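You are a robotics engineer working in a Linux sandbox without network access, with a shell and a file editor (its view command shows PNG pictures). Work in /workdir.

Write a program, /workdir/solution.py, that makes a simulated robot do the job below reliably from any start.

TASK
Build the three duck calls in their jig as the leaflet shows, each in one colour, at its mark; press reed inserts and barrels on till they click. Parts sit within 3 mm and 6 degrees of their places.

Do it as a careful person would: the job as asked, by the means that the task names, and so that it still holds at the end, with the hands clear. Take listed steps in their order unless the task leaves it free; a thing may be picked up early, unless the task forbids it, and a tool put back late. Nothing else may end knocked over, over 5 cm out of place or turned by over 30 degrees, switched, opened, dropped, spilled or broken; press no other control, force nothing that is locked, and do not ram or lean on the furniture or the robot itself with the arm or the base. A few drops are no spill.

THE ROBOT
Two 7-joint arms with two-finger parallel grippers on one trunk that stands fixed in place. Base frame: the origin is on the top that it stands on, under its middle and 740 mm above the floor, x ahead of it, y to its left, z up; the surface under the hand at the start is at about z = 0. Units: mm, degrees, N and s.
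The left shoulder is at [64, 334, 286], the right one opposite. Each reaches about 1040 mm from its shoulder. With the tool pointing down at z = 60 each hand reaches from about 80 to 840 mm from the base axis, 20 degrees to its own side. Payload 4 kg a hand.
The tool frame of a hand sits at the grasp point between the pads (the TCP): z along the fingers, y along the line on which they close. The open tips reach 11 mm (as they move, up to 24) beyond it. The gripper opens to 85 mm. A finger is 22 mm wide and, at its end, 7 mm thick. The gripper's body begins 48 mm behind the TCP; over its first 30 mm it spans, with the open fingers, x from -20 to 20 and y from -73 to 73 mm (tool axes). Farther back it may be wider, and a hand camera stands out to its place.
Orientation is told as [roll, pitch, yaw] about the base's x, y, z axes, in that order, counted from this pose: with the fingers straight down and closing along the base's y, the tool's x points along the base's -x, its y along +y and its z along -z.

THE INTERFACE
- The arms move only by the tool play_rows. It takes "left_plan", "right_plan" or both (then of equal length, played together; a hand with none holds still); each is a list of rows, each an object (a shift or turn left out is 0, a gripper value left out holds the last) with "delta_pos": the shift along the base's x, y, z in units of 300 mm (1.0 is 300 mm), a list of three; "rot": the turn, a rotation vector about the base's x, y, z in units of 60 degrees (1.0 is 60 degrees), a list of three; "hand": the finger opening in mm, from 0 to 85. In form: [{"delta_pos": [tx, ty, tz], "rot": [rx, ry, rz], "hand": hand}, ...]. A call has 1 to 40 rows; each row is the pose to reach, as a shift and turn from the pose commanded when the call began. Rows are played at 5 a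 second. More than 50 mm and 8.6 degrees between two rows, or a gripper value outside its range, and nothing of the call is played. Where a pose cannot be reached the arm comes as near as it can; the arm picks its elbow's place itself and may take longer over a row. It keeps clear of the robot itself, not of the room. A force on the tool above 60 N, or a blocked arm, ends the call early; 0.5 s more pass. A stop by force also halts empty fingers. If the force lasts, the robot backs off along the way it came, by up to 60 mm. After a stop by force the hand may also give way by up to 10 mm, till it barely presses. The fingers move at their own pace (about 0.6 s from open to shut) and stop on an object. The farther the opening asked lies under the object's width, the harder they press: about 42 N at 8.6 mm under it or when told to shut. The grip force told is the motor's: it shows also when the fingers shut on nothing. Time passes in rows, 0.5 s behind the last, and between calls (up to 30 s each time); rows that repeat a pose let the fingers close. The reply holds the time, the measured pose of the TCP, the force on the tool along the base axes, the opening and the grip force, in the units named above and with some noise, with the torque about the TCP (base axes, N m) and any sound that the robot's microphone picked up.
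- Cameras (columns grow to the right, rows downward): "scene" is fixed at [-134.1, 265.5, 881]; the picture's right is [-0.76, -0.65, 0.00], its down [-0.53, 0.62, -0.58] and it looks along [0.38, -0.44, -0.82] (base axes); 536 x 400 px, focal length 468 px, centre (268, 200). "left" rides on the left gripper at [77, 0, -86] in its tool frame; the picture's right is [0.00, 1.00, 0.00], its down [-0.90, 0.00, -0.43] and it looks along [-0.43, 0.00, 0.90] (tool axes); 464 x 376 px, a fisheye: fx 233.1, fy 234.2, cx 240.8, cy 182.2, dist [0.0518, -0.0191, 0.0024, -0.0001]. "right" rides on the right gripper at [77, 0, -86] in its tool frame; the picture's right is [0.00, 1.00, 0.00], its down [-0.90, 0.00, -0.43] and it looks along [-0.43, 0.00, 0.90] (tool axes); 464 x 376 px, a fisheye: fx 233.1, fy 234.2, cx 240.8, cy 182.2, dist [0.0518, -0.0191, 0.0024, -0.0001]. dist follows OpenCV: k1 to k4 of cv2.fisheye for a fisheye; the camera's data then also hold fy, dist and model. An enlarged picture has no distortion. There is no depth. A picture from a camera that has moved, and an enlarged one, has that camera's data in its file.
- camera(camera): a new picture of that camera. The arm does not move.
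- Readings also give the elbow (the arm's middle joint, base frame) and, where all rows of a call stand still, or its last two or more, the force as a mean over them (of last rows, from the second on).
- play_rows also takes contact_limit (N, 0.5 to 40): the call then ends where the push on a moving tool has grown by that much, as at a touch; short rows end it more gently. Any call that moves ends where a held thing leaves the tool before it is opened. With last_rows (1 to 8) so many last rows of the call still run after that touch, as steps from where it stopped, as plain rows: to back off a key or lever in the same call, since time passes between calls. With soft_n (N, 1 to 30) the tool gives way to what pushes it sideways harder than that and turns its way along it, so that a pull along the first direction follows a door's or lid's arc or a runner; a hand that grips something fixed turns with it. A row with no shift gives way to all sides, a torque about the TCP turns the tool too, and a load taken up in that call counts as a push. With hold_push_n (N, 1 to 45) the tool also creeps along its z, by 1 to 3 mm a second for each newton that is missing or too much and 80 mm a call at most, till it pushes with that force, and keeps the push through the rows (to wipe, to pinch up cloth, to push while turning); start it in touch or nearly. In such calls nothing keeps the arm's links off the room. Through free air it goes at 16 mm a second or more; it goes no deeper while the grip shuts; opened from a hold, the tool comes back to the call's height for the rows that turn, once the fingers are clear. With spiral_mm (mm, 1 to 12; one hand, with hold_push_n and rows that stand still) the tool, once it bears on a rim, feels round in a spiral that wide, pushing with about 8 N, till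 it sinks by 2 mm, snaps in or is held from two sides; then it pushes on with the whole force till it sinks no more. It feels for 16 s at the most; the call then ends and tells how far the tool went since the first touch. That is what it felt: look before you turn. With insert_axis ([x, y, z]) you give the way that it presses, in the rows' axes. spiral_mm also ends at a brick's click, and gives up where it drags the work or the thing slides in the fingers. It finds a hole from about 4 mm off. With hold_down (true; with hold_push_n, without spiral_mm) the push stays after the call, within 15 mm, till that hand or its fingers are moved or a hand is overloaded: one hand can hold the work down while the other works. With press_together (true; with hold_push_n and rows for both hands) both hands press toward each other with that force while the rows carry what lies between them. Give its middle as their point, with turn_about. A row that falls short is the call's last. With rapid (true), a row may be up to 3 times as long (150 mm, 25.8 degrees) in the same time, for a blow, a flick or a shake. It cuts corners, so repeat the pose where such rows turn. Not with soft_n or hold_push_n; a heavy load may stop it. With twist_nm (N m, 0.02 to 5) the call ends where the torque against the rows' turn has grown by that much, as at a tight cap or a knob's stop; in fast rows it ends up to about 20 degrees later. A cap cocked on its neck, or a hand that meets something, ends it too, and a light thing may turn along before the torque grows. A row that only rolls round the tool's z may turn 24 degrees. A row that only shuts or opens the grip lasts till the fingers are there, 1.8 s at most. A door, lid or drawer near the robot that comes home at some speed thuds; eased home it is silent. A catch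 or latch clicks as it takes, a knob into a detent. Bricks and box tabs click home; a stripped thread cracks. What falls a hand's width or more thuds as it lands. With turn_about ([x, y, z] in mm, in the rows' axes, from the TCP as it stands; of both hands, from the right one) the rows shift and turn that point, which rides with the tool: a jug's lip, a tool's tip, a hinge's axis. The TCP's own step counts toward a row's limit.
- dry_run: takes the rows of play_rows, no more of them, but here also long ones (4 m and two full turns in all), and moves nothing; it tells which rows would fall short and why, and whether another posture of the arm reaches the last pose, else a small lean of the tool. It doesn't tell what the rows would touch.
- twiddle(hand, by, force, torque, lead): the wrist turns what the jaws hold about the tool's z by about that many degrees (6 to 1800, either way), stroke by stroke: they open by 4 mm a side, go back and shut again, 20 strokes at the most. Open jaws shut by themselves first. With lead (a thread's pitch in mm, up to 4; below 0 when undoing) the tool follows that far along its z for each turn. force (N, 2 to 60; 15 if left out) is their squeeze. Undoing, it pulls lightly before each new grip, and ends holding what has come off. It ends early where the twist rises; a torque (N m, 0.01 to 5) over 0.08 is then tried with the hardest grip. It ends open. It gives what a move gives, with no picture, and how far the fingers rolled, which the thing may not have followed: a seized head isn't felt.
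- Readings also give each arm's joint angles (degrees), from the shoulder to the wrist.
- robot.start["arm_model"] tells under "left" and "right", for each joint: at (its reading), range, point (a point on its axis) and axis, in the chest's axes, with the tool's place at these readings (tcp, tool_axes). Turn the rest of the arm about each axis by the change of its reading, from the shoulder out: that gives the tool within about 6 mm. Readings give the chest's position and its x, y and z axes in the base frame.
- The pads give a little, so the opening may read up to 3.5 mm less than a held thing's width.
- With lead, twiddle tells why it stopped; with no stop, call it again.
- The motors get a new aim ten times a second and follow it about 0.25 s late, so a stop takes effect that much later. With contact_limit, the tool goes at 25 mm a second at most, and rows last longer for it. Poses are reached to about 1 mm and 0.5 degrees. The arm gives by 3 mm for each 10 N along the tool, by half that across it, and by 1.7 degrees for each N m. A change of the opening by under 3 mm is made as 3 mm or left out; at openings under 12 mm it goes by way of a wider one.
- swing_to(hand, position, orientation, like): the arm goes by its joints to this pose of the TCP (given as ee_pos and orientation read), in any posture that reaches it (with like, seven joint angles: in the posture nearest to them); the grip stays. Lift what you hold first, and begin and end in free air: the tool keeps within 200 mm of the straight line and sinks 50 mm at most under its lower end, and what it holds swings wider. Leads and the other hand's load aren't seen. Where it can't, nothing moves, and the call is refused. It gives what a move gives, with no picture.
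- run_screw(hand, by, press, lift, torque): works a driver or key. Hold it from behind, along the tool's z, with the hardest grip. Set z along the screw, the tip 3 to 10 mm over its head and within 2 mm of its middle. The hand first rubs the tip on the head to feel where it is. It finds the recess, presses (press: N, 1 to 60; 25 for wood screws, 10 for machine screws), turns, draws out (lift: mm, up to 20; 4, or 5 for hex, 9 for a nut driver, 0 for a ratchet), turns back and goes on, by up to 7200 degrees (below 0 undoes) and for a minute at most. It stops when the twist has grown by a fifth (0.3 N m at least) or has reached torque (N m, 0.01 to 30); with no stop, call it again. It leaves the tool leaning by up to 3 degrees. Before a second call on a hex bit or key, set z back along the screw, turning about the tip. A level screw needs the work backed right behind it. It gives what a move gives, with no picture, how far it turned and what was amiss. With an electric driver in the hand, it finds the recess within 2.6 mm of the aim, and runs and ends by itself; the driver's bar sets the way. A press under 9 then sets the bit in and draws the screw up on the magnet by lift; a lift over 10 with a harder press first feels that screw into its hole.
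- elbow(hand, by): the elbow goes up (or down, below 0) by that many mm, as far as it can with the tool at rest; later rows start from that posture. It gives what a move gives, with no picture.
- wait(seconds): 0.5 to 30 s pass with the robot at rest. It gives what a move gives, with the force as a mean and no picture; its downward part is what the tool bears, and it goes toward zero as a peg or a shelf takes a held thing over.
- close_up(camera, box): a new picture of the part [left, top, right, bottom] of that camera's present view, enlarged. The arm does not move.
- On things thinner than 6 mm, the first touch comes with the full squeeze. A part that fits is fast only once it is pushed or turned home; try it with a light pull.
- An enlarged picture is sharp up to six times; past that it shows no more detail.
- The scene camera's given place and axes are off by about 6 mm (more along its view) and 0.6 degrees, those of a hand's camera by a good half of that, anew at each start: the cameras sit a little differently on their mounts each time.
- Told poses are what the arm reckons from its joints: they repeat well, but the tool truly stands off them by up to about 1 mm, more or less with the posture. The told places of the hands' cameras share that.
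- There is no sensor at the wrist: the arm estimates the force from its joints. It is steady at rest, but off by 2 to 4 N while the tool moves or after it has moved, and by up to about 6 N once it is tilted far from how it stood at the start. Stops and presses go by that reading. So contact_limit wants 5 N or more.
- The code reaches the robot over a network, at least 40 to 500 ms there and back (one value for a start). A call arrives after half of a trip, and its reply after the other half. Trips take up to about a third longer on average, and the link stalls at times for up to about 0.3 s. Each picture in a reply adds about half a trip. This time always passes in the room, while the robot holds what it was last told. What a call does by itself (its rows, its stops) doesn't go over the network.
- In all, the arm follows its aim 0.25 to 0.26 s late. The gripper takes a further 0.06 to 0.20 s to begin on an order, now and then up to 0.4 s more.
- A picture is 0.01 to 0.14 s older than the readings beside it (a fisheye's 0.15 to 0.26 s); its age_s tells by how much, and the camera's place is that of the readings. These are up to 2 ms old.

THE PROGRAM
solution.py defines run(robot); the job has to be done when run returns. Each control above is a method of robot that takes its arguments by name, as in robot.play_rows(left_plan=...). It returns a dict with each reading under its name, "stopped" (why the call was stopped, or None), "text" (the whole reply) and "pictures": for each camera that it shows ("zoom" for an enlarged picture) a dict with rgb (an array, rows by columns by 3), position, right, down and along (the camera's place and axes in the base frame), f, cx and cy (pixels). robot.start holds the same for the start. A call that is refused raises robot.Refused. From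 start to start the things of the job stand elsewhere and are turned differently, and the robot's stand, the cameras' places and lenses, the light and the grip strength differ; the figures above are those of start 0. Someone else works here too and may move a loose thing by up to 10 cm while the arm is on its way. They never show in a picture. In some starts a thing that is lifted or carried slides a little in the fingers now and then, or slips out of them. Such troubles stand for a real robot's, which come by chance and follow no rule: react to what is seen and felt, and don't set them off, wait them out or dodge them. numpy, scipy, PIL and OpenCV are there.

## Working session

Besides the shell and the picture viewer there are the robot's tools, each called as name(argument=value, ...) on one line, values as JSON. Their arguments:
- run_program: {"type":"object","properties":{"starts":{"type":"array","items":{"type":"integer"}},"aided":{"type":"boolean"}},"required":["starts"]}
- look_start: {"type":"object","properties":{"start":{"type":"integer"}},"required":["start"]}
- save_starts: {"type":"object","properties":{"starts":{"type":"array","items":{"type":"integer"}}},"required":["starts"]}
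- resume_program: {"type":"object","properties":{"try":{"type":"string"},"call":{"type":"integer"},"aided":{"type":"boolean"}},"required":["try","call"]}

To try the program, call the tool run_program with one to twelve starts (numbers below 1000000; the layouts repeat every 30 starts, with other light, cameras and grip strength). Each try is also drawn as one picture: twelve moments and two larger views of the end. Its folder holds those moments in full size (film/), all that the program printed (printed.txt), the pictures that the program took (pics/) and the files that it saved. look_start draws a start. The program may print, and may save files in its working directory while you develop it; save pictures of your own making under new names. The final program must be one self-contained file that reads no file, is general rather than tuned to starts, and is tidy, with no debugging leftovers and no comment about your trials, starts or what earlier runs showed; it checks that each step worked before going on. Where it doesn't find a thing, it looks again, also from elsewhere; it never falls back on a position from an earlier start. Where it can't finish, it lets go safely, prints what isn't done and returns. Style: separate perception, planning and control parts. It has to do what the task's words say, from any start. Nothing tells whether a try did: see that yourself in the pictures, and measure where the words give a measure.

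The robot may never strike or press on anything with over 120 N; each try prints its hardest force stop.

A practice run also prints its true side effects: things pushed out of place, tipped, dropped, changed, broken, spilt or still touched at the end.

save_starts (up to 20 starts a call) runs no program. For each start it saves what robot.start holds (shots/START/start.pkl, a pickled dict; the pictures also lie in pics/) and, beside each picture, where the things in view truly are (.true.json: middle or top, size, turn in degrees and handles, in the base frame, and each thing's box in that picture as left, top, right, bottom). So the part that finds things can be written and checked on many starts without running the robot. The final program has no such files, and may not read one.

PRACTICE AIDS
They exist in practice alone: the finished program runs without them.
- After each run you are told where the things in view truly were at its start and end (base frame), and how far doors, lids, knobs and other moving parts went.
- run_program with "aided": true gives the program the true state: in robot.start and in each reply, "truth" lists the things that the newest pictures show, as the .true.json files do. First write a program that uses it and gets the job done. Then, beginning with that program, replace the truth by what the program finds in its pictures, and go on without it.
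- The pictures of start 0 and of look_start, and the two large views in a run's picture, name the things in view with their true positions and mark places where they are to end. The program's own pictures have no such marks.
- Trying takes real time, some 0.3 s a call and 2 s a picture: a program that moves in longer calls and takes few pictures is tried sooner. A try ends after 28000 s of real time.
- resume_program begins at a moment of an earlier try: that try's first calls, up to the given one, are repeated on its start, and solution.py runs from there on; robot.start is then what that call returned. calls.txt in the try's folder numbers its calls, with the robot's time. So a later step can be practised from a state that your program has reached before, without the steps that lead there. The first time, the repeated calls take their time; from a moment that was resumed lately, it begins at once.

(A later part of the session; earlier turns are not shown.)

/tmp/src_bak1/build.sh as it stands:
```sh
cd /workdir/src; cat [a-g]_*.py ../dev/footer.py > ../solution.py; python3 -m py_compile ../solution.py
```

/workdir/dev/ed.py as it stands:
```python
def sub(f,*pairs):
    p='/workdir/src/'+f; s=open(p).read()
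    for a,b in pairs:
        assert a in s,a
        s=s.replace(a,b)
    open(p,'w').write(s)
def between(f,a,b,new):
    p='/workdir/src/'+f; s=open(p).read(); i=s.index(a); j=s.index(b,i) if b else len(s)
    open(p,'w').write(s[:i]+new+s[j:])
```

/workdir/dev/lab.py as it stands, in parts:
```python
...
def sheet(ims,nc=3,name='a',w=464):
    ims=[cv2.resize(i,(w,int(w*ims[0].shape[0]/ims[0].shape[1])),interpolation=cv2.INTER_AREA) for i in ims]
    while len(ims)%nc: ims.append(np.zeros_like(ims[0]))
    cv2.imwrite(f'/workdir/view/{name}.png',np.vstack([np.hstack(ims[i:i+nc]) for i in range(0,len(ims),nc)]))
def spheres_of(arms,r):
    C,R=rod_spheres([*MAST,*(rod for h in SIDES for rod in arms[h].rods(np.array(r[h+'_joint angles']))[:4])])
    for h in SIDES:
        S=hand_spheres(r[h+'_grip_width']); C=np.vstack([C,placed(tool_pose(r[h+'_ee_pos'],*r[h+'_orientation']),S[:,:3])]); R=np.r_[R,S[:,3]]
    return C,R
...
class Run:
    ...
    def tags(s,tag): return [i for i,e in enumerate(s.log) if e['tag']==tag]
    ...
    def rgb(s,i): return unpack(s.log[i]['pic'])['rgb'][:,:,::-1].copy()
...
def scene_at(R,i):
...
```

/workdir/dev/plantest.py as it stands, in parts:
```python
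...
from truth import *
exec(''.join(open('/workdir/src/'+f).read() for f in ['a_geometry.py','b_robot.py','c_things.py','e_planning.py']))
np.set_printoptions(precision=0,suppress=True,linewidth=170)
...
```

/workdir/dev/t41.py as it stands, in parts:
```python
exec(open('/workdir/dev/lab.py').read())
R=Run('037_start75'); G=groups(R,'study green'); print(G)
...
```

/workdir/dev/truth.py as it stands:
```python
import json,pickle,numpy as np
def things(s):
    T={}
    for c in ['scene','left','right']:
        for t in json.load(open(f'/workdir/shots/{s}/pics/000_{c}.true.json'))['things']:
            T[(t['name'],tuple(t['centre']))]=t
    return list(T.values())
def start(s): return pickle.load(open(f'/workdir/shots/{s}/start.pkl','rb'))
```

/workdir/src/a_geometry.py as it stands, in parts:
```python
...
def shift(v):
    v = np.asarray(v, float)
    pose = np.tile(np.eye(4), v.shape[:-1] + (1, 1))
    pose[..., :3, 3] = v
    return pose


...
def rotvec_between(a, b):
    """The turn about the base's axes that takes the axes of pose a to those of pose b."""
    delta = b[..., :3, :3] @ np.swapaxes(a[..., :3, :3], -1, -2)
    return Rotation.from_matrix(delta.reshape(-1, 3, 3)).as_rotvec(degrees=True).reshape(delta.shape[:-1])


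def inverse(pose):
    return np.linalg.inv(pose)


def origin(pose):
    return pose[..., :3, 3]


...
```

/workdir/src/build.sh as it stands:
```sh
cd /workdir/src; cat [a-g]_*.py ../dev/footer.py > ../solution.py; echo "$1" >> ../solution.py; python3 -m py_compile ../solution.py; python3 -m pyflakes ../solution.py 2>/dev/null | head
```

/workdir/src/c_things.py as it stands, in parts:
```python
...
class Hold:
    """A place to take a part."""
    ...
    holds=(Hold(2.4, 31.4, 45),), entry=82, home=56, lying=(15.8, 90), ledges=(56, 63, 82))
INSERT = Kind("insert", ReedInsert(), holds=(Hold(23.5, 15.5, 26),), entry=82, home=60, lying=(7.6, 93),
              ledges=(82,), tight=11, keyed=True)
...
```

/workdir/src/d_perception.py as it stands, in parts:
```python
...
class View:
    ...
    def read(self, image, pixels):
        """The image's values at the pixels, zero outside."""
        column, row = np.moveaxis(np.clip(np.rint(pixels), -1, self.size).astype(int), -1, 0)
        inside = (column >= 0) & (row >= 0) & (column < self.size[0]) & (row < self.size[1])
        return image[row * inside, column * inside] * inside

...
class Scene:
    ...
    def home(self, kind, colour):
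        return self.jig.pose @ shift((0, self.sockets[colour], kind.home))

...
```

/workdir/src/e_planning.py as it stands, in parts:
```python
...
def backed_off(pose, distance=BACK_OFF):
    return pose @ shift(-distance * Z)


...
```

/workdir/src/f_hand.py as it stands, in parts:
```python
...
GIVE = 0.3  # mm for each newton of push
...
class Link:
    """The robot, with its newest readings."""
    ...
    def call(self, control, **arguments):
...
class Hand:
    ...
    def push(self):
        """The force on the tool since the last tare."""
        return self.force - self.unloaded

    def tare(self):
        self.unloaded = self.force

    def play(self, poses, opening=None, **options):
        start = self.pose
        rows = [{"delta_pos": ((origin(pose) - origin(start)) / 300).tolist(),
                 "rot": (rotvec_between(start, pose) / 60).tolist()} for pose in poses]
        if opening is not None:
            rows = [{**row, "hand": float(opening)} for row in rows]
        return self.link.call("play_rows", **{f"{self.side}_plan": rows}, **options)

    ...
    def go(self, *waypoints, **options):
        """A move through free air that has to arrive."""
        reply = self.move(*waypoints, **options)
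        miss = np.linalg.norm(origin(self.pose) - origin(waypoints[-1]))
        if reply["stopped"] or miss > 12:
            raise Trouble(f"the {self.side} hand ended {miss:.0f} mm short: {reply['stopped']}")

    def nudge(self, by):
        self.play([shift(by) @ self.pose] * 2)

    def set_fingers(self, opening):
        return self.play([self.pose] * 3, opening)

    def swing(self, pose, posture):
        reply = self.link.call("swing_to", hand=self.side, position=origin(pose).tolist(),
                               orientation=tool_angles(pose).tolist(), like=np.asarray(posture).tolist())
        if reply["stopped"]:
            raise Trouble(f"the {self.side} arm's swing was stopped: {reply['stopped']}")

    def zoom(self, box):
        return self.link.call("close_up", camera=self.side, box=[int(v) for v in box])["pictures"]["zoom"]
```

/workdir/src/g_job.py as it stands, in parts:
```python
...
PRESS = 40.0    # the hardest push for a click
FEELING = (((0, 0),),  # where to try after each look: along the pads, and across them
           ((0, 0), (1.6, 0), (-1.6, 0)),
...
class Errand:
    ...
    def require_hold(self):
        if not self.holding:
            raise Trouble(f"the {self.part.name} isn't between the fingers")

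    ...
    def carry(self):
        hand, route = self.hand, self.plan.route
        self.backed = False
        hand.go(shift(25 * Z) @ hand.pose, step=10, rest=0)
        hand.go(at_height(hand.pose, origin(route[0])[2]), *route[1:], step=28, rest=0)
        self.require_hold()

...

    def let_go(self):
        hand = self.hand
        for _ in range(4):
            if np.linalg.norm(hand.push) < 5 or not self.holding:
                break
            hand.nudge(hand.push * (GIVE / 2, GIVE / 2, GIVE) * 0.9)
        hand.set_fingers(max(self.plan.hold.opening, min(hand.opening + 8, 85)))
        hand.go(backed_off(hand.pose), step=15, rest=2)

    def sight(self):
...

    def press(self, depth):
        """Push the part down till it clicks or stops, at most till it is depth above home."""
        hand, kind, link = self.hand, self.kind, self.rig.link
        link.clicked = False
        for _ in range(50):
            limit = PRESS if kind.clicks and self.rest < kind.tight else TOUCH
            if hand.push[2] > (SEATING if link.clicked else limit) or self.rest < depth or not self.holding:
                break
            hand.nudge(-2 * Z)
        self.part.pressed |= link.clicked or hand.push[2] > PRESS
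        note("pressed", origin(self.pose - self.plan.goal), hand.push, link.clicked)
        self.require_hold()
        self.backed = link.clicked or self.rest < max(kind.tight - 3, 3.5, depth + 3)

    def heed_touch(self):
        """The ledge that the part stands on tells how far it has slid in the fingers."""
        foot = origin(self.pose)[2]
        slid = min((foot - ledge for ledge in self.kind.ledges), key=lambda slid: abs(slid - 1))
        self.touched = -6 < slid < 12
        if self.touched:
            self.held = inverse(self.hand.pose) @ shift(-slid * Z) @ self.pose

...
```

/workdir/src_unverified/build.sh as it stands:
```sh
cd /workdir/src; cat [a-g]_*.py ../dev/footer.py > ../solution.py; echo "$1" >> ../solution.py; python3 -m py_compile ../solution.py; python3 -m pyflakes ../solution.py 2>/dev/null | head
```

```bash
cd /workdir; sh src/build.sh; grep -n -A40 "== orange insert" runs/034_start62/notes.txt | cut -c1-170 | head -60; cut -d' ' -f4 runs/038_start92/calls.txt | uniq -c | awk '{printf "%s:%s ", $2,$1}' | sed 's/play_rows/p/g; s/close_up/c/g; s/swing_to/s/g'
```

```text
174:== orange insert left 4.25 put_on [   0.      0.   -173.55] [  0.     0.   179.94]
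175-pic 167 pick t 962.6
176-near orange insert 1.0 [0.85 0.42 0.  ] [ 0.   0.  -0.4]
177-grip 16.1 [ 0.24  0.01 -0.23] [ 1.8 -0.3  0.8]
178-pic 168 hover t 978.1
179-held 0.48[0.6 0.1 0.1] 0.44[0.1 0.  0.7] 0.30[-0.   0.1 -3.5] 0.15[ -0.1   0.1 -12.3]
180-swing 0.5 0.48 0.21
181-jig [-0.16 -0.3   0.09]
182-bell 0.7 [0.48 0.24 0.09]
183-lowered [-0.62  0.27 10.87] [ 1.1 -1.5  1.2]
184-  heard 995.0 snap None
185-pressed [ 1.32 -0.42 -0.04] [-1.6  1.2 17.7] True
186-pic 169 done t 1000.8
187-done 1.23
188-home? [0. 0. 0.] 0.0 0.0
189-== green insert left 3.75 put_on [   0.      0.   -173.55] [  0.     0.   179.94]
190-pic 170 pick t 1008.2
191-near green insert 1.02 [ 0.65  0.31 -0.  ] [0.   0.   0.05]
192-grip 16.1 [-0.58  0.01  0.07] [-1.1 -0.6  1.2]
193-pic 171 hover t 1024.4
194-held 0.52[0.4 0.1 0. ] 0.48[0.1 0.1 0.2] 0.37[ 0.   0.1 -3.8] 0.26[-0.   0.1 -8.4]
195-swing 0.52 0.53 0.76
196-jig [-0.29 -0.31  0.03]
197-bell 0.7 [ 0.36 -0.63  0.03]
198-lowered [ 0.37 -0.04 10.71] [0.2 0.8 1.4]
199-  heard 1041.1 snap None
200-pressed [ 1.52 -1.28 -0.29] [-2.6  0.9 18.7] True
201-pic 172 done t 1048.4
202-done 1.26
203-home? [0. 0. 0.] 0.0 0.0
204-== white insert left 2.03 put_on [   0.      0.   -173.55] [  0.     0.   179.94]
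205-pic 173 pick t 1056.5
206-near white insert 0.99 [0.73 0.06 0.  ] [ 0.    0.   -0.36]
207-grip 16.1 [ 0.39 -0.31 -0.13] [ 1.   0.5 -0.5]
208-pic 174 hover t 1074.8
209-held 0.55[0.5 0.1 0.1] 0.49[-0.1  0.1  0.6] 0.40[-0.1  0.1 -3.7] 0.23[-0.2  0.1 -9.9]
210-swing 0.57 0.5 1.0
211-jig [-0.24  0.    0.09]
212-bell 0.67 [ 0.41 -0.5   0.09]
213-lowered [ 0.1  -0.17 11.07] [-1.2  1.6 -0.9]
214-  heard 1091.8 snap None
p:1 s:7 p:1 c:6 s:2 p:1 c:6 s:3 p:1 c:6 s:2 p:1 c:6 s:3 p:1 c:6 s:2 p:1 c:6 s:3 p:1 c:6 s:2 p:1 c:6 s:4 p:1 c:1 p:1 c:1 s:1 p:1 s:1 p:1 c:1 p:1 c:1 p:1 c:1 p:1 s:4 p:1 c:1 p:1 c:1 s:1 p:1 s:1 p:1 c:1 p:1 c:1 p:1 c:1 p:1 s:3 p:1 c:1 p:1 c:1 p:1 s:1 p:1 c:1 p:1 c:1 p:1 s:5 p:1 c:1 p:8 c:1 p:12 c:1 p:1 s:5 p:1 c:1 p:8 c:1 p:9 c:1 p:1 s:1 p:1 c:1 p:8 c:1 p:9 c:1 p:1 s:4 p:1 c:3 p:1 c:3 s:1 p:1 s:1 p:1 c:3 p:1 c:3 s:1 p:1 s:1 p:1 c:1 p:8 c:1 p:10 c:1 s:1 p:1 s:1 p:1 c:1 p:8 c:1 p:10 c:1 p:1 s:6 p:1 c:1 p:8 c:1 p:10 c:1 p:1 s:4 p:1 c:3 p:1 c:3 s:1 p:1 s:1 p:1 c:3 p:1 c:3 p:1 s:3 p:1 c:1 p:8 c:1 p:24 c:1 p:1 s:1 p:1 c:1 p:8 c:1 p:23 c:1 p:1 s:1 p:1 c:1 p:8 c:1 p:26 c:1 p:1 s:4 p:1 c:3 p:1 c:3 s:1 p:1 s:1 p:1 c:3 p:1 c:3 s:1 p:1 s:3 p:1 c:1 p:8 c:1 p:22 c:1 s:1 p:1 s:2 p:1 c:1 p:12 s:1 p:1 s:1 p:1 c:1 p:1 c:1 s:1 p:1 s:1 p:1 c:1 p:1 c:1 s:1 p:1 s:1 p:1 c:1 p:8 c:1 p:20 c:1 s:1 p:1 s:3 p:1 c:1 p:8 c:1 p:19 c:1 s:1 p:1 s:1 p:1 c:3 p:1 c:3 s:1 p:1 s:1 p:1 c:3 p:1 c:3 p:1 s:3 
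```

run_program(starts=[92])

```text
start 92: the program ran to its end; ended at 1547 s after 806 calls; force stops 0; side effects: none; picture: runs/039_start92/film.png
truly, at the start (base frame, mm): orange call bell middle [225.0, 161.0, 37.0], turned 54.0 degrees; brass band middle [381.0, -145.0, 7.0], turned -44.0 degrees; green call bell middle [272.0, -63.0, 37.0], turned -178.0 degrees; brass band middle [425.0, -207.0, 7.0], turned 0.0 degrees; white call bell middle [489.0, 94.0, 37.0], turned -109.0 degrees; brass band middle [103.0, -235.0, 7.0], turned 124.0 degrees; orange reed insert middle [484.0, 314.0, 39.0], turned -84.0 degrees; orange call barrel middle [478.0, -309.0, 16.0], turned -115.0 degrees; green reed insert middle [480.0, 362.0, 39.0], turned -84.0 degrees; green call barrel middle [492.0, 39.0, 16.0], turned -4.0 degrees; white reed insert middle [475.0, 409.0, 39.0], turned -84.0 degrees; white call barrel middle [376.0, -318.0, 16.0], turned -78.0 degrees; reed block middle [480.0, 362.0, 10.0], turned -84.0 degrees; duck call set leaflet middle [659.0, 85.0, 133.0], turned -90.0 degrees
truly, at the end (base frame, mm): orange call bell middle [358.0, 170.0, 45.0], turned 56.0 degrees; brass band middle [358.0, 170.0, 63.0], turned -43.0 degrees; green call bell middle [358.0, 85.0, 45.0], turned -176.0 degrees; brass band middle [358.0, 84.0, 63.0], turned 1.0 degrees; white call bell middle [357.0, 1.0, 45.0], turned -109.0 degrees; brass band middle [357.0, 1.0, 63.0], turned 124.0 degrees; orange reed insert middle [358.0, 170.0, 96.0], turned -82.0 degrees; orange call barrel middle [358.0, 170.0, 105.0], turned 179.0 degrees; green reed insert middle [358.0, 85.0, 96.0], turned -103.0 degrees; green call barrel middle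 [358.0, 85.0, 105.0], turned -168.0 degrees; white reed insert middle [358.0, 1.0, 96.0], turned -93.0 degrees; white call barrel middle [357.0, 0.0, 105.0], turned -180.0 degrees
```

```bash
cd /workdir; grep -n -A150 "== orange insert" runs/039_start92/notes.txt | grep -vE "^[0-9]+-(pic|jig|bell|swing)" | cut -c1-170 | head -130
```

```text
149:== orange insert left 4.26 put_on [   0.      0.   -174.45] [  0.     0.   179.82]
151-near orange insert 0.92 [-1.12 -1.31  0.  ] [ 0.    0.   -0.77]
152-grip 16.0 [0.23 0.14 0.27] [ 1.5 -0.5  1. ]
154-held 0.54[-0.3 -0.1  0.2] 0.34[ 0.3 -0.3 -1.9] 0.42[-0.1 -0.1  0.7] 0.09[ -0.1  -0.1 -10.1]
158-lowered [ 0.   -0.12 11.13] [-2.4 -0.4 -0.8]
159-pressed [ 2.04 -1.89  0.53] [-9.7  0.4 44.5] False
161-done 1.18
162-home? [0. 0. 0.] 0.0 0.0
163-== green insert left 3.67 put_on [   0.      0.   -174.45] [  0.     0.   179.82]
165-near green insert 0.91 [-1.24 -1.48  0.  ] [0.   0.   0.49]
166-grip 16.0 [-0.43 -0.59  0.57] [ 1.4  1.1 -1. ]
168-held 0.51[-0.3 -0.2  0.3] 0.59[-0.2 -0.2 -0.2] 0.60[-0.2 -0.3 -0.3] 0.29[-0.2 -0.3 -8.3]
172-lowered [ 0.28  0.53 10.94] [-1.3  0.8  0.5]
173-pressed [ 1.2  -1.96 -0.26] [-6.9  5.2 40.8] False
175-done 1.26
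176-home? [0. 0. 0.] 0.0 0.0
177-== white insert left 2.03 put_on [   0.      0.   -174.45] [  0.     0.   179.82]
179-near white insert 1.08 [-0.96 -1.71  0.  ] [ 0.    0.   -0.41]
180-grip 16.0 [ 0.32 -0.43  0.27] [ 0.2  1.1 -0.4]
182-held 0.41[-1.7  0.  -0. ] 0.36[ 0.3 -0.1 -1.2] 0.39[ 0.2 -0.1 -1. ] 0.19[-0.1 -0.1 -9.7]
186-lowered [-0.04 -0.23 10.88] [-1.8  1.6 -0.8]
187-pressed [ 2.72 -2.65  0.6 ] [-5.4  8.  42.7] False
189-done 1.29
190-home? [0. 0. 0.] 0.0 0.0
192-verify orange insert 1.05
193-home? [-1.54  0.86  0.63] 0.8 0.65
194-verify green insert 1.11
195-home? [-2.66  0.28  0.86] 1.81 5.25
196-verify white insert 1.12
197-home? [-0.74  0.64  0.36] 0.42 3.3
198-TROUBLE check ['green insert']
199-leaflet 0.49 [566.95  85.63   0.  ]
200-block 0.81
201-orange barrel 0.85 0.79 [ 497.79 -275.14   17.78]
202-orange barrel 0.46 0.27 [ 470.75 -328.29   17.78]
203-green barrel 0.86 0.79 [448.35  39.98  17.78]
204-green barrel 0.45 0.35 [507.68  34.09  17.78]
205-white barrel 0.86 0.82 [ 368.75 -273.75   17.78]
206-white barrel 0.51 0.34 [ 384.89 -339.46   17.78]
208-slots [0.   0.   0.01 0.   0.   0.   0.   0.   0.01]
209-slot green 0.35 [-0.47 -0.67  0.  ] -76.82 108.71
210-likely green insert [(0.47, array([359.,  85., 101.])), (0.35, array([ 723., -536.,    8.])), (0.28, array([ 419., -534.,    8.])), (0.28, array([ 237., -533.,    8.]
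212-examine green insert [0.17 0.15 0.11] [1.33 1.29 1.28 1.28 1.31 1.27] 1.3 (array([357.32,  85.69,  95.84]), array([ 0.03, -0.  ,  1.  ]), array([ 1.  , -0.09, -0.03])
213-home? [-2.54  1.08  0.86] 1.8 4.97
214-== green insert left 0.56 press_home [ 0.08  1.8  -5.15] [ 0.    0.   -0.18]
216-near green insert 0.91 [ 2.47 -0.8   0.  ] [-0.   -0.   -0.42]
217-grip 16.0 [ 0.34 -0.03  0.54] [ 2.2 -0.1 -0.4]
218-pressed [ 2.51 -1.95  0.42] [-5.9  4.3 41.1] False
220-done 1.08
221-home? [0. 0. 0.] 0.0 0.0
223-verify orange insert 1.09
224-home? [-0.94  0.66  0.37] 0.34 1.6
225-verify green insert 1.2
226-home? [-1.86  0.03  0.8 ] 1.79 1.29
227-verify white insert 1.19
228-home? [-0.69  0.91  0.37] 0.54 3.21
229-== orange barrel right 2.26 put_on [  -0.     47.   -114.98] [  0.   -45.    -0.18]
231-other end 0.55
232-near orange barrel 1.46 [0.18 0.41 0.  ] [-0.   -0.   -0.03]
233-grip 33.3 [ 0.93 -0.41  0.45] [ 0.8 -1.5  1.1]
235-held 0.59[ 0.2  0.  -0. ] 0.56[ 0.1  0.  -0. ] 0.58[ 0.1  0.  -0.1] 0.21[-0.1  0.1 -5.6]
239-lowered [ 0.36 -0.53 15.02] [-1.3 -1.4  0.9]
240-  heard 1277.6 snap None
241-pressed [ 0.26  1.25 -0.3 ] [-1.5 -4.6 15.9] True
243-done 1.54
244-home? [0. 0. 0.] 0.0 0.0
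245-== green barrel right 1.97 lay_down [-0.    2.   -4.03] [ -0.     2.   -64.03]
247-other end 0.64
248-near green barrel 1.15 [-1.22 -0.17  0.  ] [-0.  -0.   0.3]
249-grip 33.3 [-0.62  0.07 -0.16] [0.  0.4 1.1]
250-  heard 1330.5 None stopped in row 29 (right hand): the force on the tool changed by as much as was asked; the commanded pose now 
251-  heard 1332.0 None stopped in row 3 (right hand): the force on the tool changed by as much as was asked; the commanded pose now l
252-set down [ 0.18  1.26 -0.2 ] [-0.2  0.3  0.7]
254-examine green barrel [0.89 0.53 0.39 0.38] [1.3  0.77 0.59 1.31 0.79 0.6 ] 1.33 (array([ 447.34, -179.99,   15.21]), array([ 0.44, -0.9 , -0.03]), array([-0.01,  0.02
255-== green barrel right 1.76 put_on [ -0.    47.   -63.95] [  0.   -45.    -0.17]
257-other end 0.65
258-near green barrel 1.3 [-0.37  0.29  0.  ] [ 0.   -0.    0.14]
259-grip 32.3 [-0.23 -0.11  0.25] [ 0.7 -0.3  2.3]
261-held 0.62[1.5 0.2 0.2] 0.69[0.5 0.1 0.6] 0.26[-0.1  0.1 -5.1] 0.28[-0.1  0.1 -5.3]
265-lowered [-0.28 -0.11 15.16] [0.1 0.2 0. ]
266-  heard 1427.0 snap None
267-pressed [ 0.83  1.47 -0.72] [-1.2 -0.8 15.6] True
269-done 1.65
270-home? [0. 0. 0.] 0.0 0.0
271-== white barrel right 3.03 put_on [ -0.    47.   -78.08] [  0.   -45.    -0.18]
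273-other end 0.56
274-near white barrel 1.61 [-0.03  0.39  0.  ] [0.   0.   0.07]
275-grip 33.3 [ 0.42  0.75 -0.45] [0.5 1.8 0.6]
277-held 0.63[0.6 0.1 0. ] 0.59[0.2 0.1 0.2] 0.62[0.2 0.1 0.2] 0.21[-0.   0.1 -4.7]
281-lowered [ 0.47  0.4  14.69] [-0.1  0.   0. ]
282-  heard 1493.0 snap None
283-pressed [ 0.54  0.81 -0.61] [-1.2 -1.6 15.7] True
285-done 1.12
286-home? [0. 0. 0.] 0.0 0.0
288-verify orange barrel 1.34
289-home? [-0.86 -0.04 -0.56] 0.72 0.0
290-verify green barrel 1.21
291-home? [-1.25 -0.4  -0.83] 0.23 0.0
292-verify white barrel 1.11
293-home? [-1.59  0.67 -1.01] 0.77 0.0
```

```bash
cd /workdir; grep -n "^pic" runs/039_start92/notes.txt | sed -n 24,40p; cat > dev/t45.py <<'E'
exec(open('/workdir/dev/lab.py').read())
import os
for d in sorted(glob.glob('/workdir/runs/03[2459]_*')):
    R=Run(os.path.basename(d)); o=[]
    for i in R.tags('hover'):
        e=R.log[i]; s=e['side']; w=e['r'][s+'_grip_width']
        if w<17.5: o.append(f"{s[0]}{e['r'][s+'_grasp_force']:.0f}/{w:.1f}")
    L=open(d+'/notes.txt').read().split('\n'); kind=''; pr=[]
    for l in L:
        if l.startswith('=='): kind=l.split()[2]
        if l.startswith('pressed') and kind=='insert':
            v=l.replace('[',' ').replace(']',' ').split(); pr.append(f'{float(v[3]):.1f}@{float(v[6]):.0f}{v[7][0]}')
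    print(os.path.basename(d),*o[:3],'|',*pr)
E
python3 dev/t45.py
```

```text
139:pic 91 done t 632.0
142:pic 92 check t 653.9
150:pic 104 pick t 694.2
153:pic 105 hover t 710.3
160:pic 106 done t 742.8
164:pic 107 pick t 751.8
167:pic 108 hover t 768.5
174:pic 109 done t 801.1
178:pic 110 pick t 811.3
181:pic 111 hover t 830.3
188:pic 112 done t 865.9
191:pic 113 check t 887.7
207:pic 173 block t 1033.8
211:pic 177 study green insert t 1079.7
215:pic 181 pick t 1132.6
219:pic 182 done t 1164.9
222:pic 183 check t 1191.6
032_start69 r30/16.0 r29/16.0 r28/15.6 | -0.9@17T -0.7@16T -0.2@16T
032_start71 l32/16.0 l32/16.0 r32/16.0 | 0.2@18T 0.0@18T -0.2@18T
032_start73 l23/16.0 r23/16.0 r23/16.0 | -0.3@16T -0.2@19T -0.3@20T
032_start74 l27/16.0 l26/14.1 l27/16.0 | -0.2@18T -0.5@16T -0.3@16T -2.5@42F
032_start75 l35/16.1 l35/16.1 l35/16.1 | -0.2@17T 0.1@17T -0.2@18T
032_start76 l31/16.1 l31/16.1 l31/16.1 | 0.1@18T -0.1@16T -0.1@18T
032_start77 r40/16.0 l40/15.6 l40/16.0 | -0.4@17T -0.0@18T -0.1@17T
032_start79 l23/15.9 l23/15.9 l23/15.9 | 0.2@16T -0.2@15T 0.2@16T
032_start84 r40/16.0 r40/16.0 r39/16.0 | 0.4@19T -0.4@18T -0.5@21T
034_start60 l33/15.8 l33/15.8 l33/15.8 | -0.2@16T -0.3@16T -0.0@17T
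034_start61 r35/16.0 r35/16.0 r35/16.0 | -0.1@16T 0.4@19T 0.2@20T
034_start62 l43/16.1 l42/16.1 l43/16.1 | -0.0@18T -0.3@19T -0.2@17T
034_start63 r41/16.0 r41/16.0 r41/14.8 | -0.5@18T -0.1@18T 0.4@18T
034_start64 l31/16.0 l32/16.0 l32/16.0 | 0.1@16T -0.1@18T -0.2@16T
034_start65 r43/16.1 l43/16.1 l44/16.1 | -0.1@17T 0.2@19T -0.1@16T
034_start66 r27/16.1 l27/15.7 l27/16.1 | -5.8@18T -0.2@18T -0.5@19T
034_start67 l26/14.7 l25/15.2 l26/16.1 | -0.3@17T -0.6@17T -0.4@16T
034_start68 r30/16.0 r30/16.0 l30/16.0 | 0.0@18T -0.6@19T -0.3@17T
034_start75 l34/16.1 l35/16.1 l35/16.1 | -0.1@15T -0.3@20T 0.2@17T
035_start70 l34/16.0 l34/16.0 l33/16.0 | -0.4@19T -0.4@18T 0.2@18T
035_start72 l24/16.0 l24/16.0 l23/16.0 | -0.3@16T -0.1@18T -0.4@17T
035_start78 l35/16.0 l35/16.0 l34/16.0 | -0.1@16T -0.9@18T 0.0@15T
035_start80 l29/15.9 l29/15.9 l28/15.9 | -0.2@15T -0.2@16T 0.6@19T
035_start81 l33/16.0 l32/16.0 l32/16.0 | 0.5@18T 0.4@18T 0.2@18T
035_start82 l25/16.1 l25/16.1 l25/16.1 | -0.2@17T -0.0@15T 0.7@17T
035_start83 r42/15.7 r41/15.7 l42/15.7 | -0.3@16T -0.5@17T 0.6@17T
035_start85 r43/16.1 r43/16.1 r43/16.1 | -0.2@16T -0.5@19T -0.1@15T
035_start86 r29/15.9 r29/15.9 l29/15.9 | -0.2@17T -0.1@15T 0.0@16T
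035_start87 r26/15.6 r26/16.0 l26/15.1 | -0.3@16T -0.4@18T -0.4@18T
035_start88 r25/15.8 r26/15.8 r26/15.8 | -0.5@18T -0.1@18T 0.1@18T
035_start89 l43/16.1 l43/16.1 l43/16.1 | -0.0@18T 0.1@15T 0.1@17T
039_start92 l31/16.0 l30/16.0 l30/16.0 | 0.5@44F -0.3@41F 0.6@43F 0.4@41F
```

```bash
cd /workdir; awk '$2>690 && $2<745' runs/039_start92/calls.txt | cut -c1-60 | tr '\n' ';'; cat > dev/t46.py <<'E'
exec(open('/workdir/dev/lab.py').read())
R=Run('039_start92')
sheet([R.rgb(i) for i in (104,105,106,107,108,109,110,111,112)],3,w=420)
for i in (105,106): print({k:v for k,v in R.log[i]['r'].items() if k.startswith('left')})
print({h:(origin(c.correction),rotvec_between(np.eye(4),c.correction)) for h,c in R.cams.items()}, origin(scene_at(R,105).jig.pose))
E
python3 dev/t46.py; grep -E "^(calibrated|fingers)" runs/039_start92/notes.txt;  grep -n -B12 -A4 -- "-2.5. .*False" runs/032_start74/notes.txt | cut -c1-150 | tail -20
```

```text
343 691.7 s swing_to;344 694.2 s play_rows;345 694.5 s close_up;346 696.6 s play_rows;347 699.1 s play_rows;348 700.4 s play_rows;349 702.0 s play_rows;350 703.5 s play_rows;351 704.9 s play_rows;352 708.7 s play_rows;353 710.3 s play_rows;354 710.5 s close_up;355 713.5 s play_rows;356 714.7 s play_rows;357 715.8 s play_rows;358 717.8 s play_rows;359 719.0 s play_rows;360 720.2 s play_rows;361 721.4 s play_rows;362 722.5 s play_rows;363 723.7 s play_rows;364 724.8 s play_rows;365 726.0 s play_rows;366 727.2 s play_rows;367 728.4 s play_rows;368 729.5 s play_rows;369 730.8 s play_rows;370 731.9 s play_rows;371 733.1 s play_rows;372 734.3 s play_rows;373 735.4 s play_rows;374 736.6 s play_rows;375 737.8 s play_rows;376 739.0 s play_rows;377 740.6 s play_rows;378 742.8 s play_rows;379 743.1 s close_up;380 744.9 s swing_to;{'left_ee_pos': [358.8, 169.4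, 174.2], 'left_orientation': [0.0, 0.0, 179.7], 'left_wrist_force': [1.7, 2.2, 0.3], 'left_mean force': [1.46, 1.91, 0.51], 'left_ft_torque': [-0.34, 0.23, -0.01], 'left_grip_width': 16.0, 'left_grasp_force': 31.3, 'left_joint angles': [23.3, 14.6, -5.7, 117.2, 1.9, 48.2, -29.7], 'left_elbow': [159.0, 293.1, 692.8], "left joints allow a turn about the tool's z of": [280.0, -230.0]}
{'left_ee_pos': [358.3, 169.4, 171.7], 'left_orientation': [-0.5, -0.7, 179.2], 'left_wrist_force': [1.1, 2.1, 2.3], 'left_mean force': [1.14, 2.19, 2.6], 'left_ft_torque': [-0.42, 0.17, -0.05], 'left_grip_width': 25.9, 'left_grasp_force': 0.0, 'left_joint angles': [23.6, 15.4, -5.6, 116.7, 2.1, 48.8, -29.6], 'left_elbow': [164.0, 291.0, 691.9], "left joints allow a turn about the tool's z of": [280.0, -230.0]}
{'left': (array([ 2.53,  0.03, -1.75]), array([ 0.02,  0.2 , -0.56])), 'right': (array([-1.63, -4.69,  8.27]), array([-0.08, -0.01, -0.1 ]))} [358.77  84.77   0.  ]
fingers 0.72 [-0.06 -0.5   2.65]
fingers 0.79 [-0.11  0.    0.15]
fingers 0.79 [-0.07 -0.01  0.09]
calibrated [ 0.44 -2.29  2.   -0.14  0.02  0.08  2.53  0.03 -1.75  0.02  0.2  -0.56] [359.7   84.76   2.  ] -0.26 0.39
fingers 0.75 [ 0.21 -0.05 -0.51]
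fingers 0.79 [ 0.07  0.   -0.08]
fingers 0.77 [ 0.06 -0.01 -0.07]
calibrated [-1.44 -2.28 -0.21 -0.02  0.05  0.22 -1.63 -4.69  8.27 -0.08 -0.01 -0.1 ] [357.83  84.78  -0.21] -0.11 0.12
```

View /workdir/view/a.png

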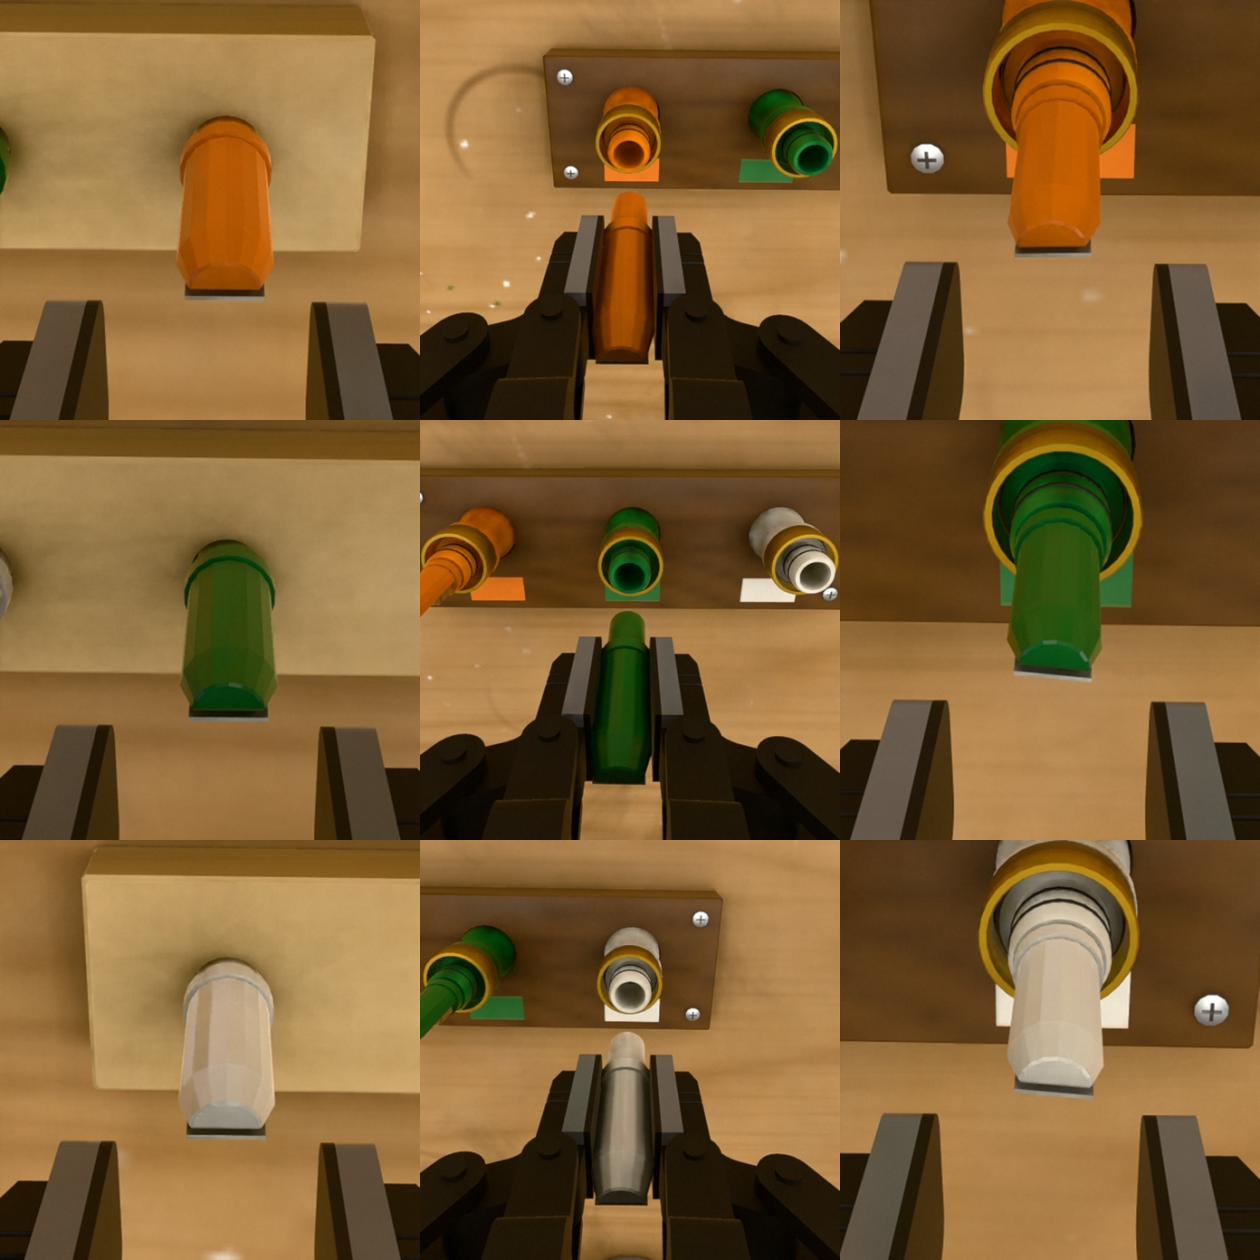

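```bash
cd /workdir; cat dev/exp.sh; cat > dev/e_ins.py <<'E'

def run(robot):
    link=Link(robot); h=Hand('left',link); link.call('wait',seconds=0.5); h.tare()
    def press():
        link.clicked=False
        for _ in range(20):
            h.nudge(-2*Z); print(origin(h.pose),h.push,h.opening,link.clicked)
            if h.push[2]>40 or link.clicked: break
    def pic(n):
        p=h.zoom((190,170,290,270)); cv2.imwrite(n,p['rgb'][:,:,::-1])
    press(); pic('p1.png')
    for _ in range(4):
        if np.linalg.norm(h.push)<5: break
        h.nudge(h.push*(GIVE/2,GIVE/2,GIVE)*0.9)
    h.set_fingers(22); h.go(shift(4*Z)@h.pose,rest=2); h.set_fingers(0); print('regrip',origin(h.pose),h.opening); h.tare()
    press(); pic('p2.png')
E
sh dev/exp.sh e_ins
```

```text
cd /workdir/src; cat [a-g]_*.py ../dev/$1.py > ../solution.py; python3 -m py_compile ../solution.py
```

resume_program(try="039_start92", call=358)

```text
start 92: the program crashed; ended at 749 s after 26 calls; force stops 0; side effects: calls reed0 is still touched; picture: runs/040_start92/film.png
truly, at the start (base frame, mm): orange call bell middle [225.0, 161.0, 37.0], turned 54.0 degrees; brass band middle [381.0, -145.0, 7.0], turned -44.0 degrees; green call bell middle [272.0, -63.0, 37.0], turned -178.0 degrees; brass band middle [425.0, -207.0, 7.0], turned 0.0 degrees; white call bell middle [489.0, 94.0, 37.0], turned -109.0 degrees; brass band middle [103.0, -235.0, 7.0], turned 124.0 degrees; orange reed insert middle [484.0, 314.0, 39.0], turned -84.0 degrees; orange call barrel middle [478.0, -309.0, 16.0], turned -115.0 degrees; green reed insert middle [480.0, 362.0, 39.0], turned -84.0 degrees; green call barrel middle [492.0, 39.0, 16.0], turned -4.0 degrees; white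 reed insert middle [475.0, 409.0, 39.0], turned -84.0 degrees; white call barrel middle [376.0, -318.0, 16.0], turned -78.0 degrees; reed block middle [480.0, 362.0, 10.0], turned -84.0 degrees; duck call set leaflet middle [659.0, 85.0, 133.0], turned -90.0 degrees
truly, at the end (base frame, mm): orange call bell middle [359.0, 170.0, 45.0], turned 55.0 degrees; brass band middle [359.0, 171.0, 63.0], turned -44.0 degrees; green call bell middle [358.0, 85.0, 45.0], turned -178.0 degrees; brass band middle [358.0, 85.0, 63.0], turned 0.0 degrees; white call bell middle [359.0, 0.0, 45.0], turned -109.0 degrees; brass band middle [359.0, 1.0, 63.0], turned 124.0 degrees; orange reed insert middle [359.0, 170.0, 95.0], turned -87.0 degrees; orange call barrel middle [478.0, -309.0, 16.0], turned -115.0 degrees; green reed insert middle [480.0, 361.0, 39.0], turned -84.0 degrees; green call barrel middle [492.0, 39.0, 16.0], turned -4.0 degrees; white reed insert middle [475.0, 409.0, 39.0], turned -84.0 degrees; white call barrel middle [376.0, -318.0, 16.0], turned -78.0 degrees; reed block middle [480.0, 362.0, 10.0], turned -84.0 degrees; duck call set leaflet middle [659.0, 85.0, 133.0], turned -90.0 degrees
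[359.5 169.9 116.2] [ 1.2 -0.8  0.3] 16.0 False
[359.6 169.9 114.2] [ 1.5 -0.2  0.6] 16.0 False
[359.6 170.  112.2] [1.6 0.4 0.7] 16.0 False
[359.6 170.  110.1] [1.8 0.1 0.9] 16.0 False
[359.3 169.9 108.5] [1.5 0.3 1.8] 16.0 False
[359.5 169.6 108.4] [0.7 0.2 6. ] 16.0 False
[359.7 169.9 108.3] [-1.  -0.2 11.3] 16.0 False
[360.2 169.1 108. ] [-1.5  0.6 15.5] 16.0 False
[360.  169.2 108. ] [-1.4  0.2 17.7] 16.0 False
[360.3 169.  107.9] [-2.2  0.4 22.4] 16.0 False
[360.4 168.7 107.8] [-2.9  0.4 27.1] 16.0 False
[360.6 168.4 107.7] [-4.   0.6 32.1] 16.0 False
[360.8 168.2 107.5] [-4.7 -0.3 36.3] 16.0 False
[360.8 168.1 107.5] [-5.5 -0.1 41.2] 16.0 False
regrip [359.2 169.9 111. ] 16.3
[359.5 169.7 110.8] [-0.4  0.3  4.7] 16.3 False
[359.8 169.4 110.8] [-0.9  0.8  7. ] 16.3 False
[360.  169.6 110.6] [-1.8  0.  12.8] 16.3 False
Traceback (most recent call last):
  File "solution.py", line 2229, in run
    press(); pic('p2.png')
    ~~~~~^^
  File "solution.py", line 2220, in press
    h.nudge(-2*Z); print(origin(h.pose),h.push,h.opening,link.clicked)
    ~~~~~~~^^^^^^
  File "solution.py", line 1685, in nudge
    self.play([shift(by) @ self.pose] * 2)
    ~~~~~~~~~^^^^^^^^^^^^^^^^^^^^^^^^^^^^^
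  File "solution.py", line 1657, in play
    return self.link.call("play_rows", **{f"{self.side}_plan": rows}, **options)
           ~~~~~~~~~~~~~~^^^^^^^^^^^^^^^^^^^^^^^^^^^^^^^^^^^^^^^^^^^^^^^^^^^^^^^
  File "solution.py", line 1615, in call
    if reply.get("heard") or reply.get("stopped"): note("  heard", self.readings["clock"], reply.get("heard"), str(reply.get("stopped"))[:110])
                                                   ^^^^
NameError: name 'note' is not defined. Did you mean: 'None'?
```

```bash
cd /workdir; cat > dev/t47.py <<'E'
import glob,re,numpy as np
rows=[]
for d in sorted(glob.glob('/workdir/runs/03*/notes.txt')+glob.glob('/workdir/runs/02[6-9]*/notes.txt')):
    o=[]
    for l in open(d):
        if l.startswith('calibrated'):
            v=[float(x) for x in re.findall(r'-?\d+\.?\d*',l)]; o+=[v[2],v[-1]]
    if len(o)>=4: rows.append((d.split('/')[-2],*o[:4]))
rows.sort(key=lambda r:-max(abs(r[1]),abs(r[3])))
for r in rows[:14]: print(r)
z=np.array([[r[1],r[3]] for r in rows]).ravel(); print(len(z),z.mean(),z.std(),np.percentile(z,[0,5,25,50,75,95,100]))
E
python3 dev/t47.py
```

```text
('039_start92', 2.0, 0.39, -0.21, 0.12)
('029_start0', 0.15, 0.17, 1.38, 0.27)
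('035_start89', -0.3, 0.26, -1.17, 0.21)
('032_start79', 0.91, 0.18, 0.05, 0.26)
('035_start78', -0.63, 0.16, 0.17, 0.22)
('035_start82', -0.09, 0.25, 0.61, 0.21)
('032_start74', -0.59, 0.17, -0.1, 0.25)
('035_start81', 0.48, 0.12, 0.11, 0.14)
('030_start4', 0.07, 0.21, -0.47, 0.15)
('029_start1', -0.07, 0.13, 0.46, 0.12)
('034_start67', -0.42, 0.22, 0.19, 0.2)
('030_start5', 0.38, 0.23, 0.22, 0.14)
('035_start85', 0.37, 0.22, 0.02, 0.31)
('034_start66', 0.12, 0.16, 0.36, 0.19)
116 0.021120689655172418 0.3342639148103665 [-1.17   -0.31   -0.1225 -0.005   0.12    0.4     2.    ]
```

```bash
cd /workdir/dev; python3 - <<'E'
from ed import *
sub('c_things.py',("Hold(23.5, 15.5, 26)","Hold(24.5, 15.5, 26)"))
sub('g_job.py',
('''    def let_go(self):
        hand = self.hand
        for _ in range(4):
            if np.linalg.norm(hand.push) < 5 or not self.holding:
                break
            hand.nudge(hand.push * (GIVE / 2, GIVE / 2, GIVE) * 0.9)
        hand.set_fingers(max(self.plan.hold.opening, min(hand.opening + 8, 85)))
        hand.go(backed_off(hand.pose), step=15, rest=2)
''','''    def ease_off(self):
        """Give way till the hand hardly pushes."""
        for _ in range(4):
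            if np.linalg.norm(self.hand.push) < 5 or not self.holding:
                break
            self.hand.nudge(self.hand.push * (GIVE / 2, GIVE / 2, GIVE) * 0.9)

    def let_go(self):
        hand = self.hand
        self.ease_off()
        hand.set_fingers(max(self.plan.hold.opening, min(hand.opening + 8, 85)))
        hand.go(backed_off(hand.pose), step=15, rest=2)

    def grip_higher(self):
        """Take a part that stands in its call a little higher up."""
        hand = self.hand
        self.ease_off()
        pose = self.pose
        hand.set_fingers(self.plan.hold.width + 6)
        hand.go(shift(3.5 * Z) @ hand.pose, rest=2)
        hand.set_fingers(0)
        self.require_hold()
        self.held = inverse(hand.pose) @ pose
        hand.tare()
'''),
('''    def press(self, depth):
        """Push the part down till it clicks or stops, at most till it is depth above home."""
        hand, kind, link = self.hand, self.kind, self.rig.link
        link.clicked = False
''','''    def push_down(self, depth):
        """Push the part down till it clicks or stops, at most till it is depth above home."""
        hand, kind, link = self.hand, self.kind, self.rig.link
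        link.clicked = False
'''),
('''        self.part.pressed |= link.clicked or hand.push[2] > PRESS
''','''        self.part.pressed |= link.clicked
'''),
('''    def heed_touch(self):''','''    def press(self, depth):
        """Push the part down. Where a hard push gives no click, the fingertips may rest on the call, so they move up."""
        def stalled():
            return self.backed and not self.part.pressed and self.hand.push[2] > PRESS

        self.push_down(depth)
        for _ in range(REGRIPS):
            if stalled():
                self.grip_higher()
                self.push_down(depth)
        self.part.pressed |= stalled()

    def heed_touch(self):'''),
('''FEELING = (''','''REGRIPS = 2
FEELING = ('''))
E
sh ../src/build.sh; grep -n "pressed" ../src/*.py
```

```text
../src/c_things.py:224:    tight: float = 0.0   # the last stretch of its way, where it has to be pressed till it clicks
../src/c_things.py:279:    pressed: bool = False  # it has clicked, or has been pressed as hard as it may be
../src/d_perception.py:530:        if colour is None or part.kind.clicks and not part.pressed:
../src/g_job.py:349:        self.part.pressed |= link.clicked
../src/g_job.py:350:        note("pressed", origin(self.pose - self.plan.goal), hand.push, link.clicked)
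../src/g_job.py:357:            return self.backed and not self.part.pressed and self.hand.push[2] > PRESS
../src/g_job.py:364:        self.part.pressed |= stalled()
```

```bash
cd /workdir/dev; python3 - <<'E'
from ed import *
sub('g_job.py',
('''        self.backed = False
        hand.go(shift(25''','''        self.backed = self.part.pressed = False
        hand.go(shift(25'''),
('''REGRIPS = 2
''','''REGRIPS = 2     # how often the fingers move up when no click comes
'''))
E
sh ../src/build.sh "object.__setattr__(INSERT.holds[0],'floor',23.0)"
```

```text
(no output)
```

run_program(starts=[92])

```text
start 92: the program ran to its end; ended at 1272 s after 675 calls; force stops 0; side effects: none; picture: runs/041_start92/film.png
truly, at the start (base frame, mm): orange call bell middle [225.0, 161.0, 37.0], turned 54.0 degrees; brass band middle [381.0, -145.0, 7.0], turned -44.0 degrees; green call bell middle [272.0, -63.0, 37.0], turned -178.0 degrees; brass band middle [425.0, -207.0, 7.0], turned 0.0 degrees; white call bell middle [489.0, 94.0, 37.0], turned -109.0 degrees; brass band middle [103.0, -235.0, 7.0], turned 124.0 degrees; orange reed insert middle [484.0, 314.0, 39.0], turned -84.0 degrees; orange call barrel middle [478.0, -309.0, 16.0], turned -115.0 degrees; green reed insert middle [480.0, 362.0, 39.0], turned -84.0 degrees; green call barrel middle [492.0, 39.0, 16.0], turned -4.0 degrees; white reed insert middle [475.0, 409.0, 39.0], turned -84.0 degrees; white call barrel middle [376.0, -318.0, 16.0], turned -78.0 degrees; reed block middle [480.0, 362.0, 10.0], turned -84.0 degrees; duck call set leaflet middle [659.0, 85.0, 133.0], turned -90.0 degrees
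truly, at the end (base frame, mm): orange call bell middle [358.0, 170.0, 45.0], turned 55.0 degrees; brass band middle [358.0, 171.0, 63.0], turned -43.0 degrees; green call bell middle [359.0, 85.0, 45.0], turned -178.0 degrees; brass band middle [359.0, 85.0, 63.0], turned 1.0 degrees; white call bell middle [358.0, -1.0, 45.0], turned -109.0 degrees; brass band middle [358.0, -1.0, 63.0], turned 124.0 degrees; orange reed insert middle [358.0, 170.0, 95.0], turned -90.0 degrees; orange call barrel middle [358.0, 170.0, 105.0], turned -180.0 degrees; green reed insert middle [359.0, 85.0, 95.0], turned -90.0 degrees; green call barrel middle [359.0, 85.0, 105.0], turned 165.0 degrees; white reed insert middle [358.0, -1.0, 95.0], turned -91.0 degrees; white call barrel middle [358.0, -1.0, 105.0], turned 180.0 degrees
```

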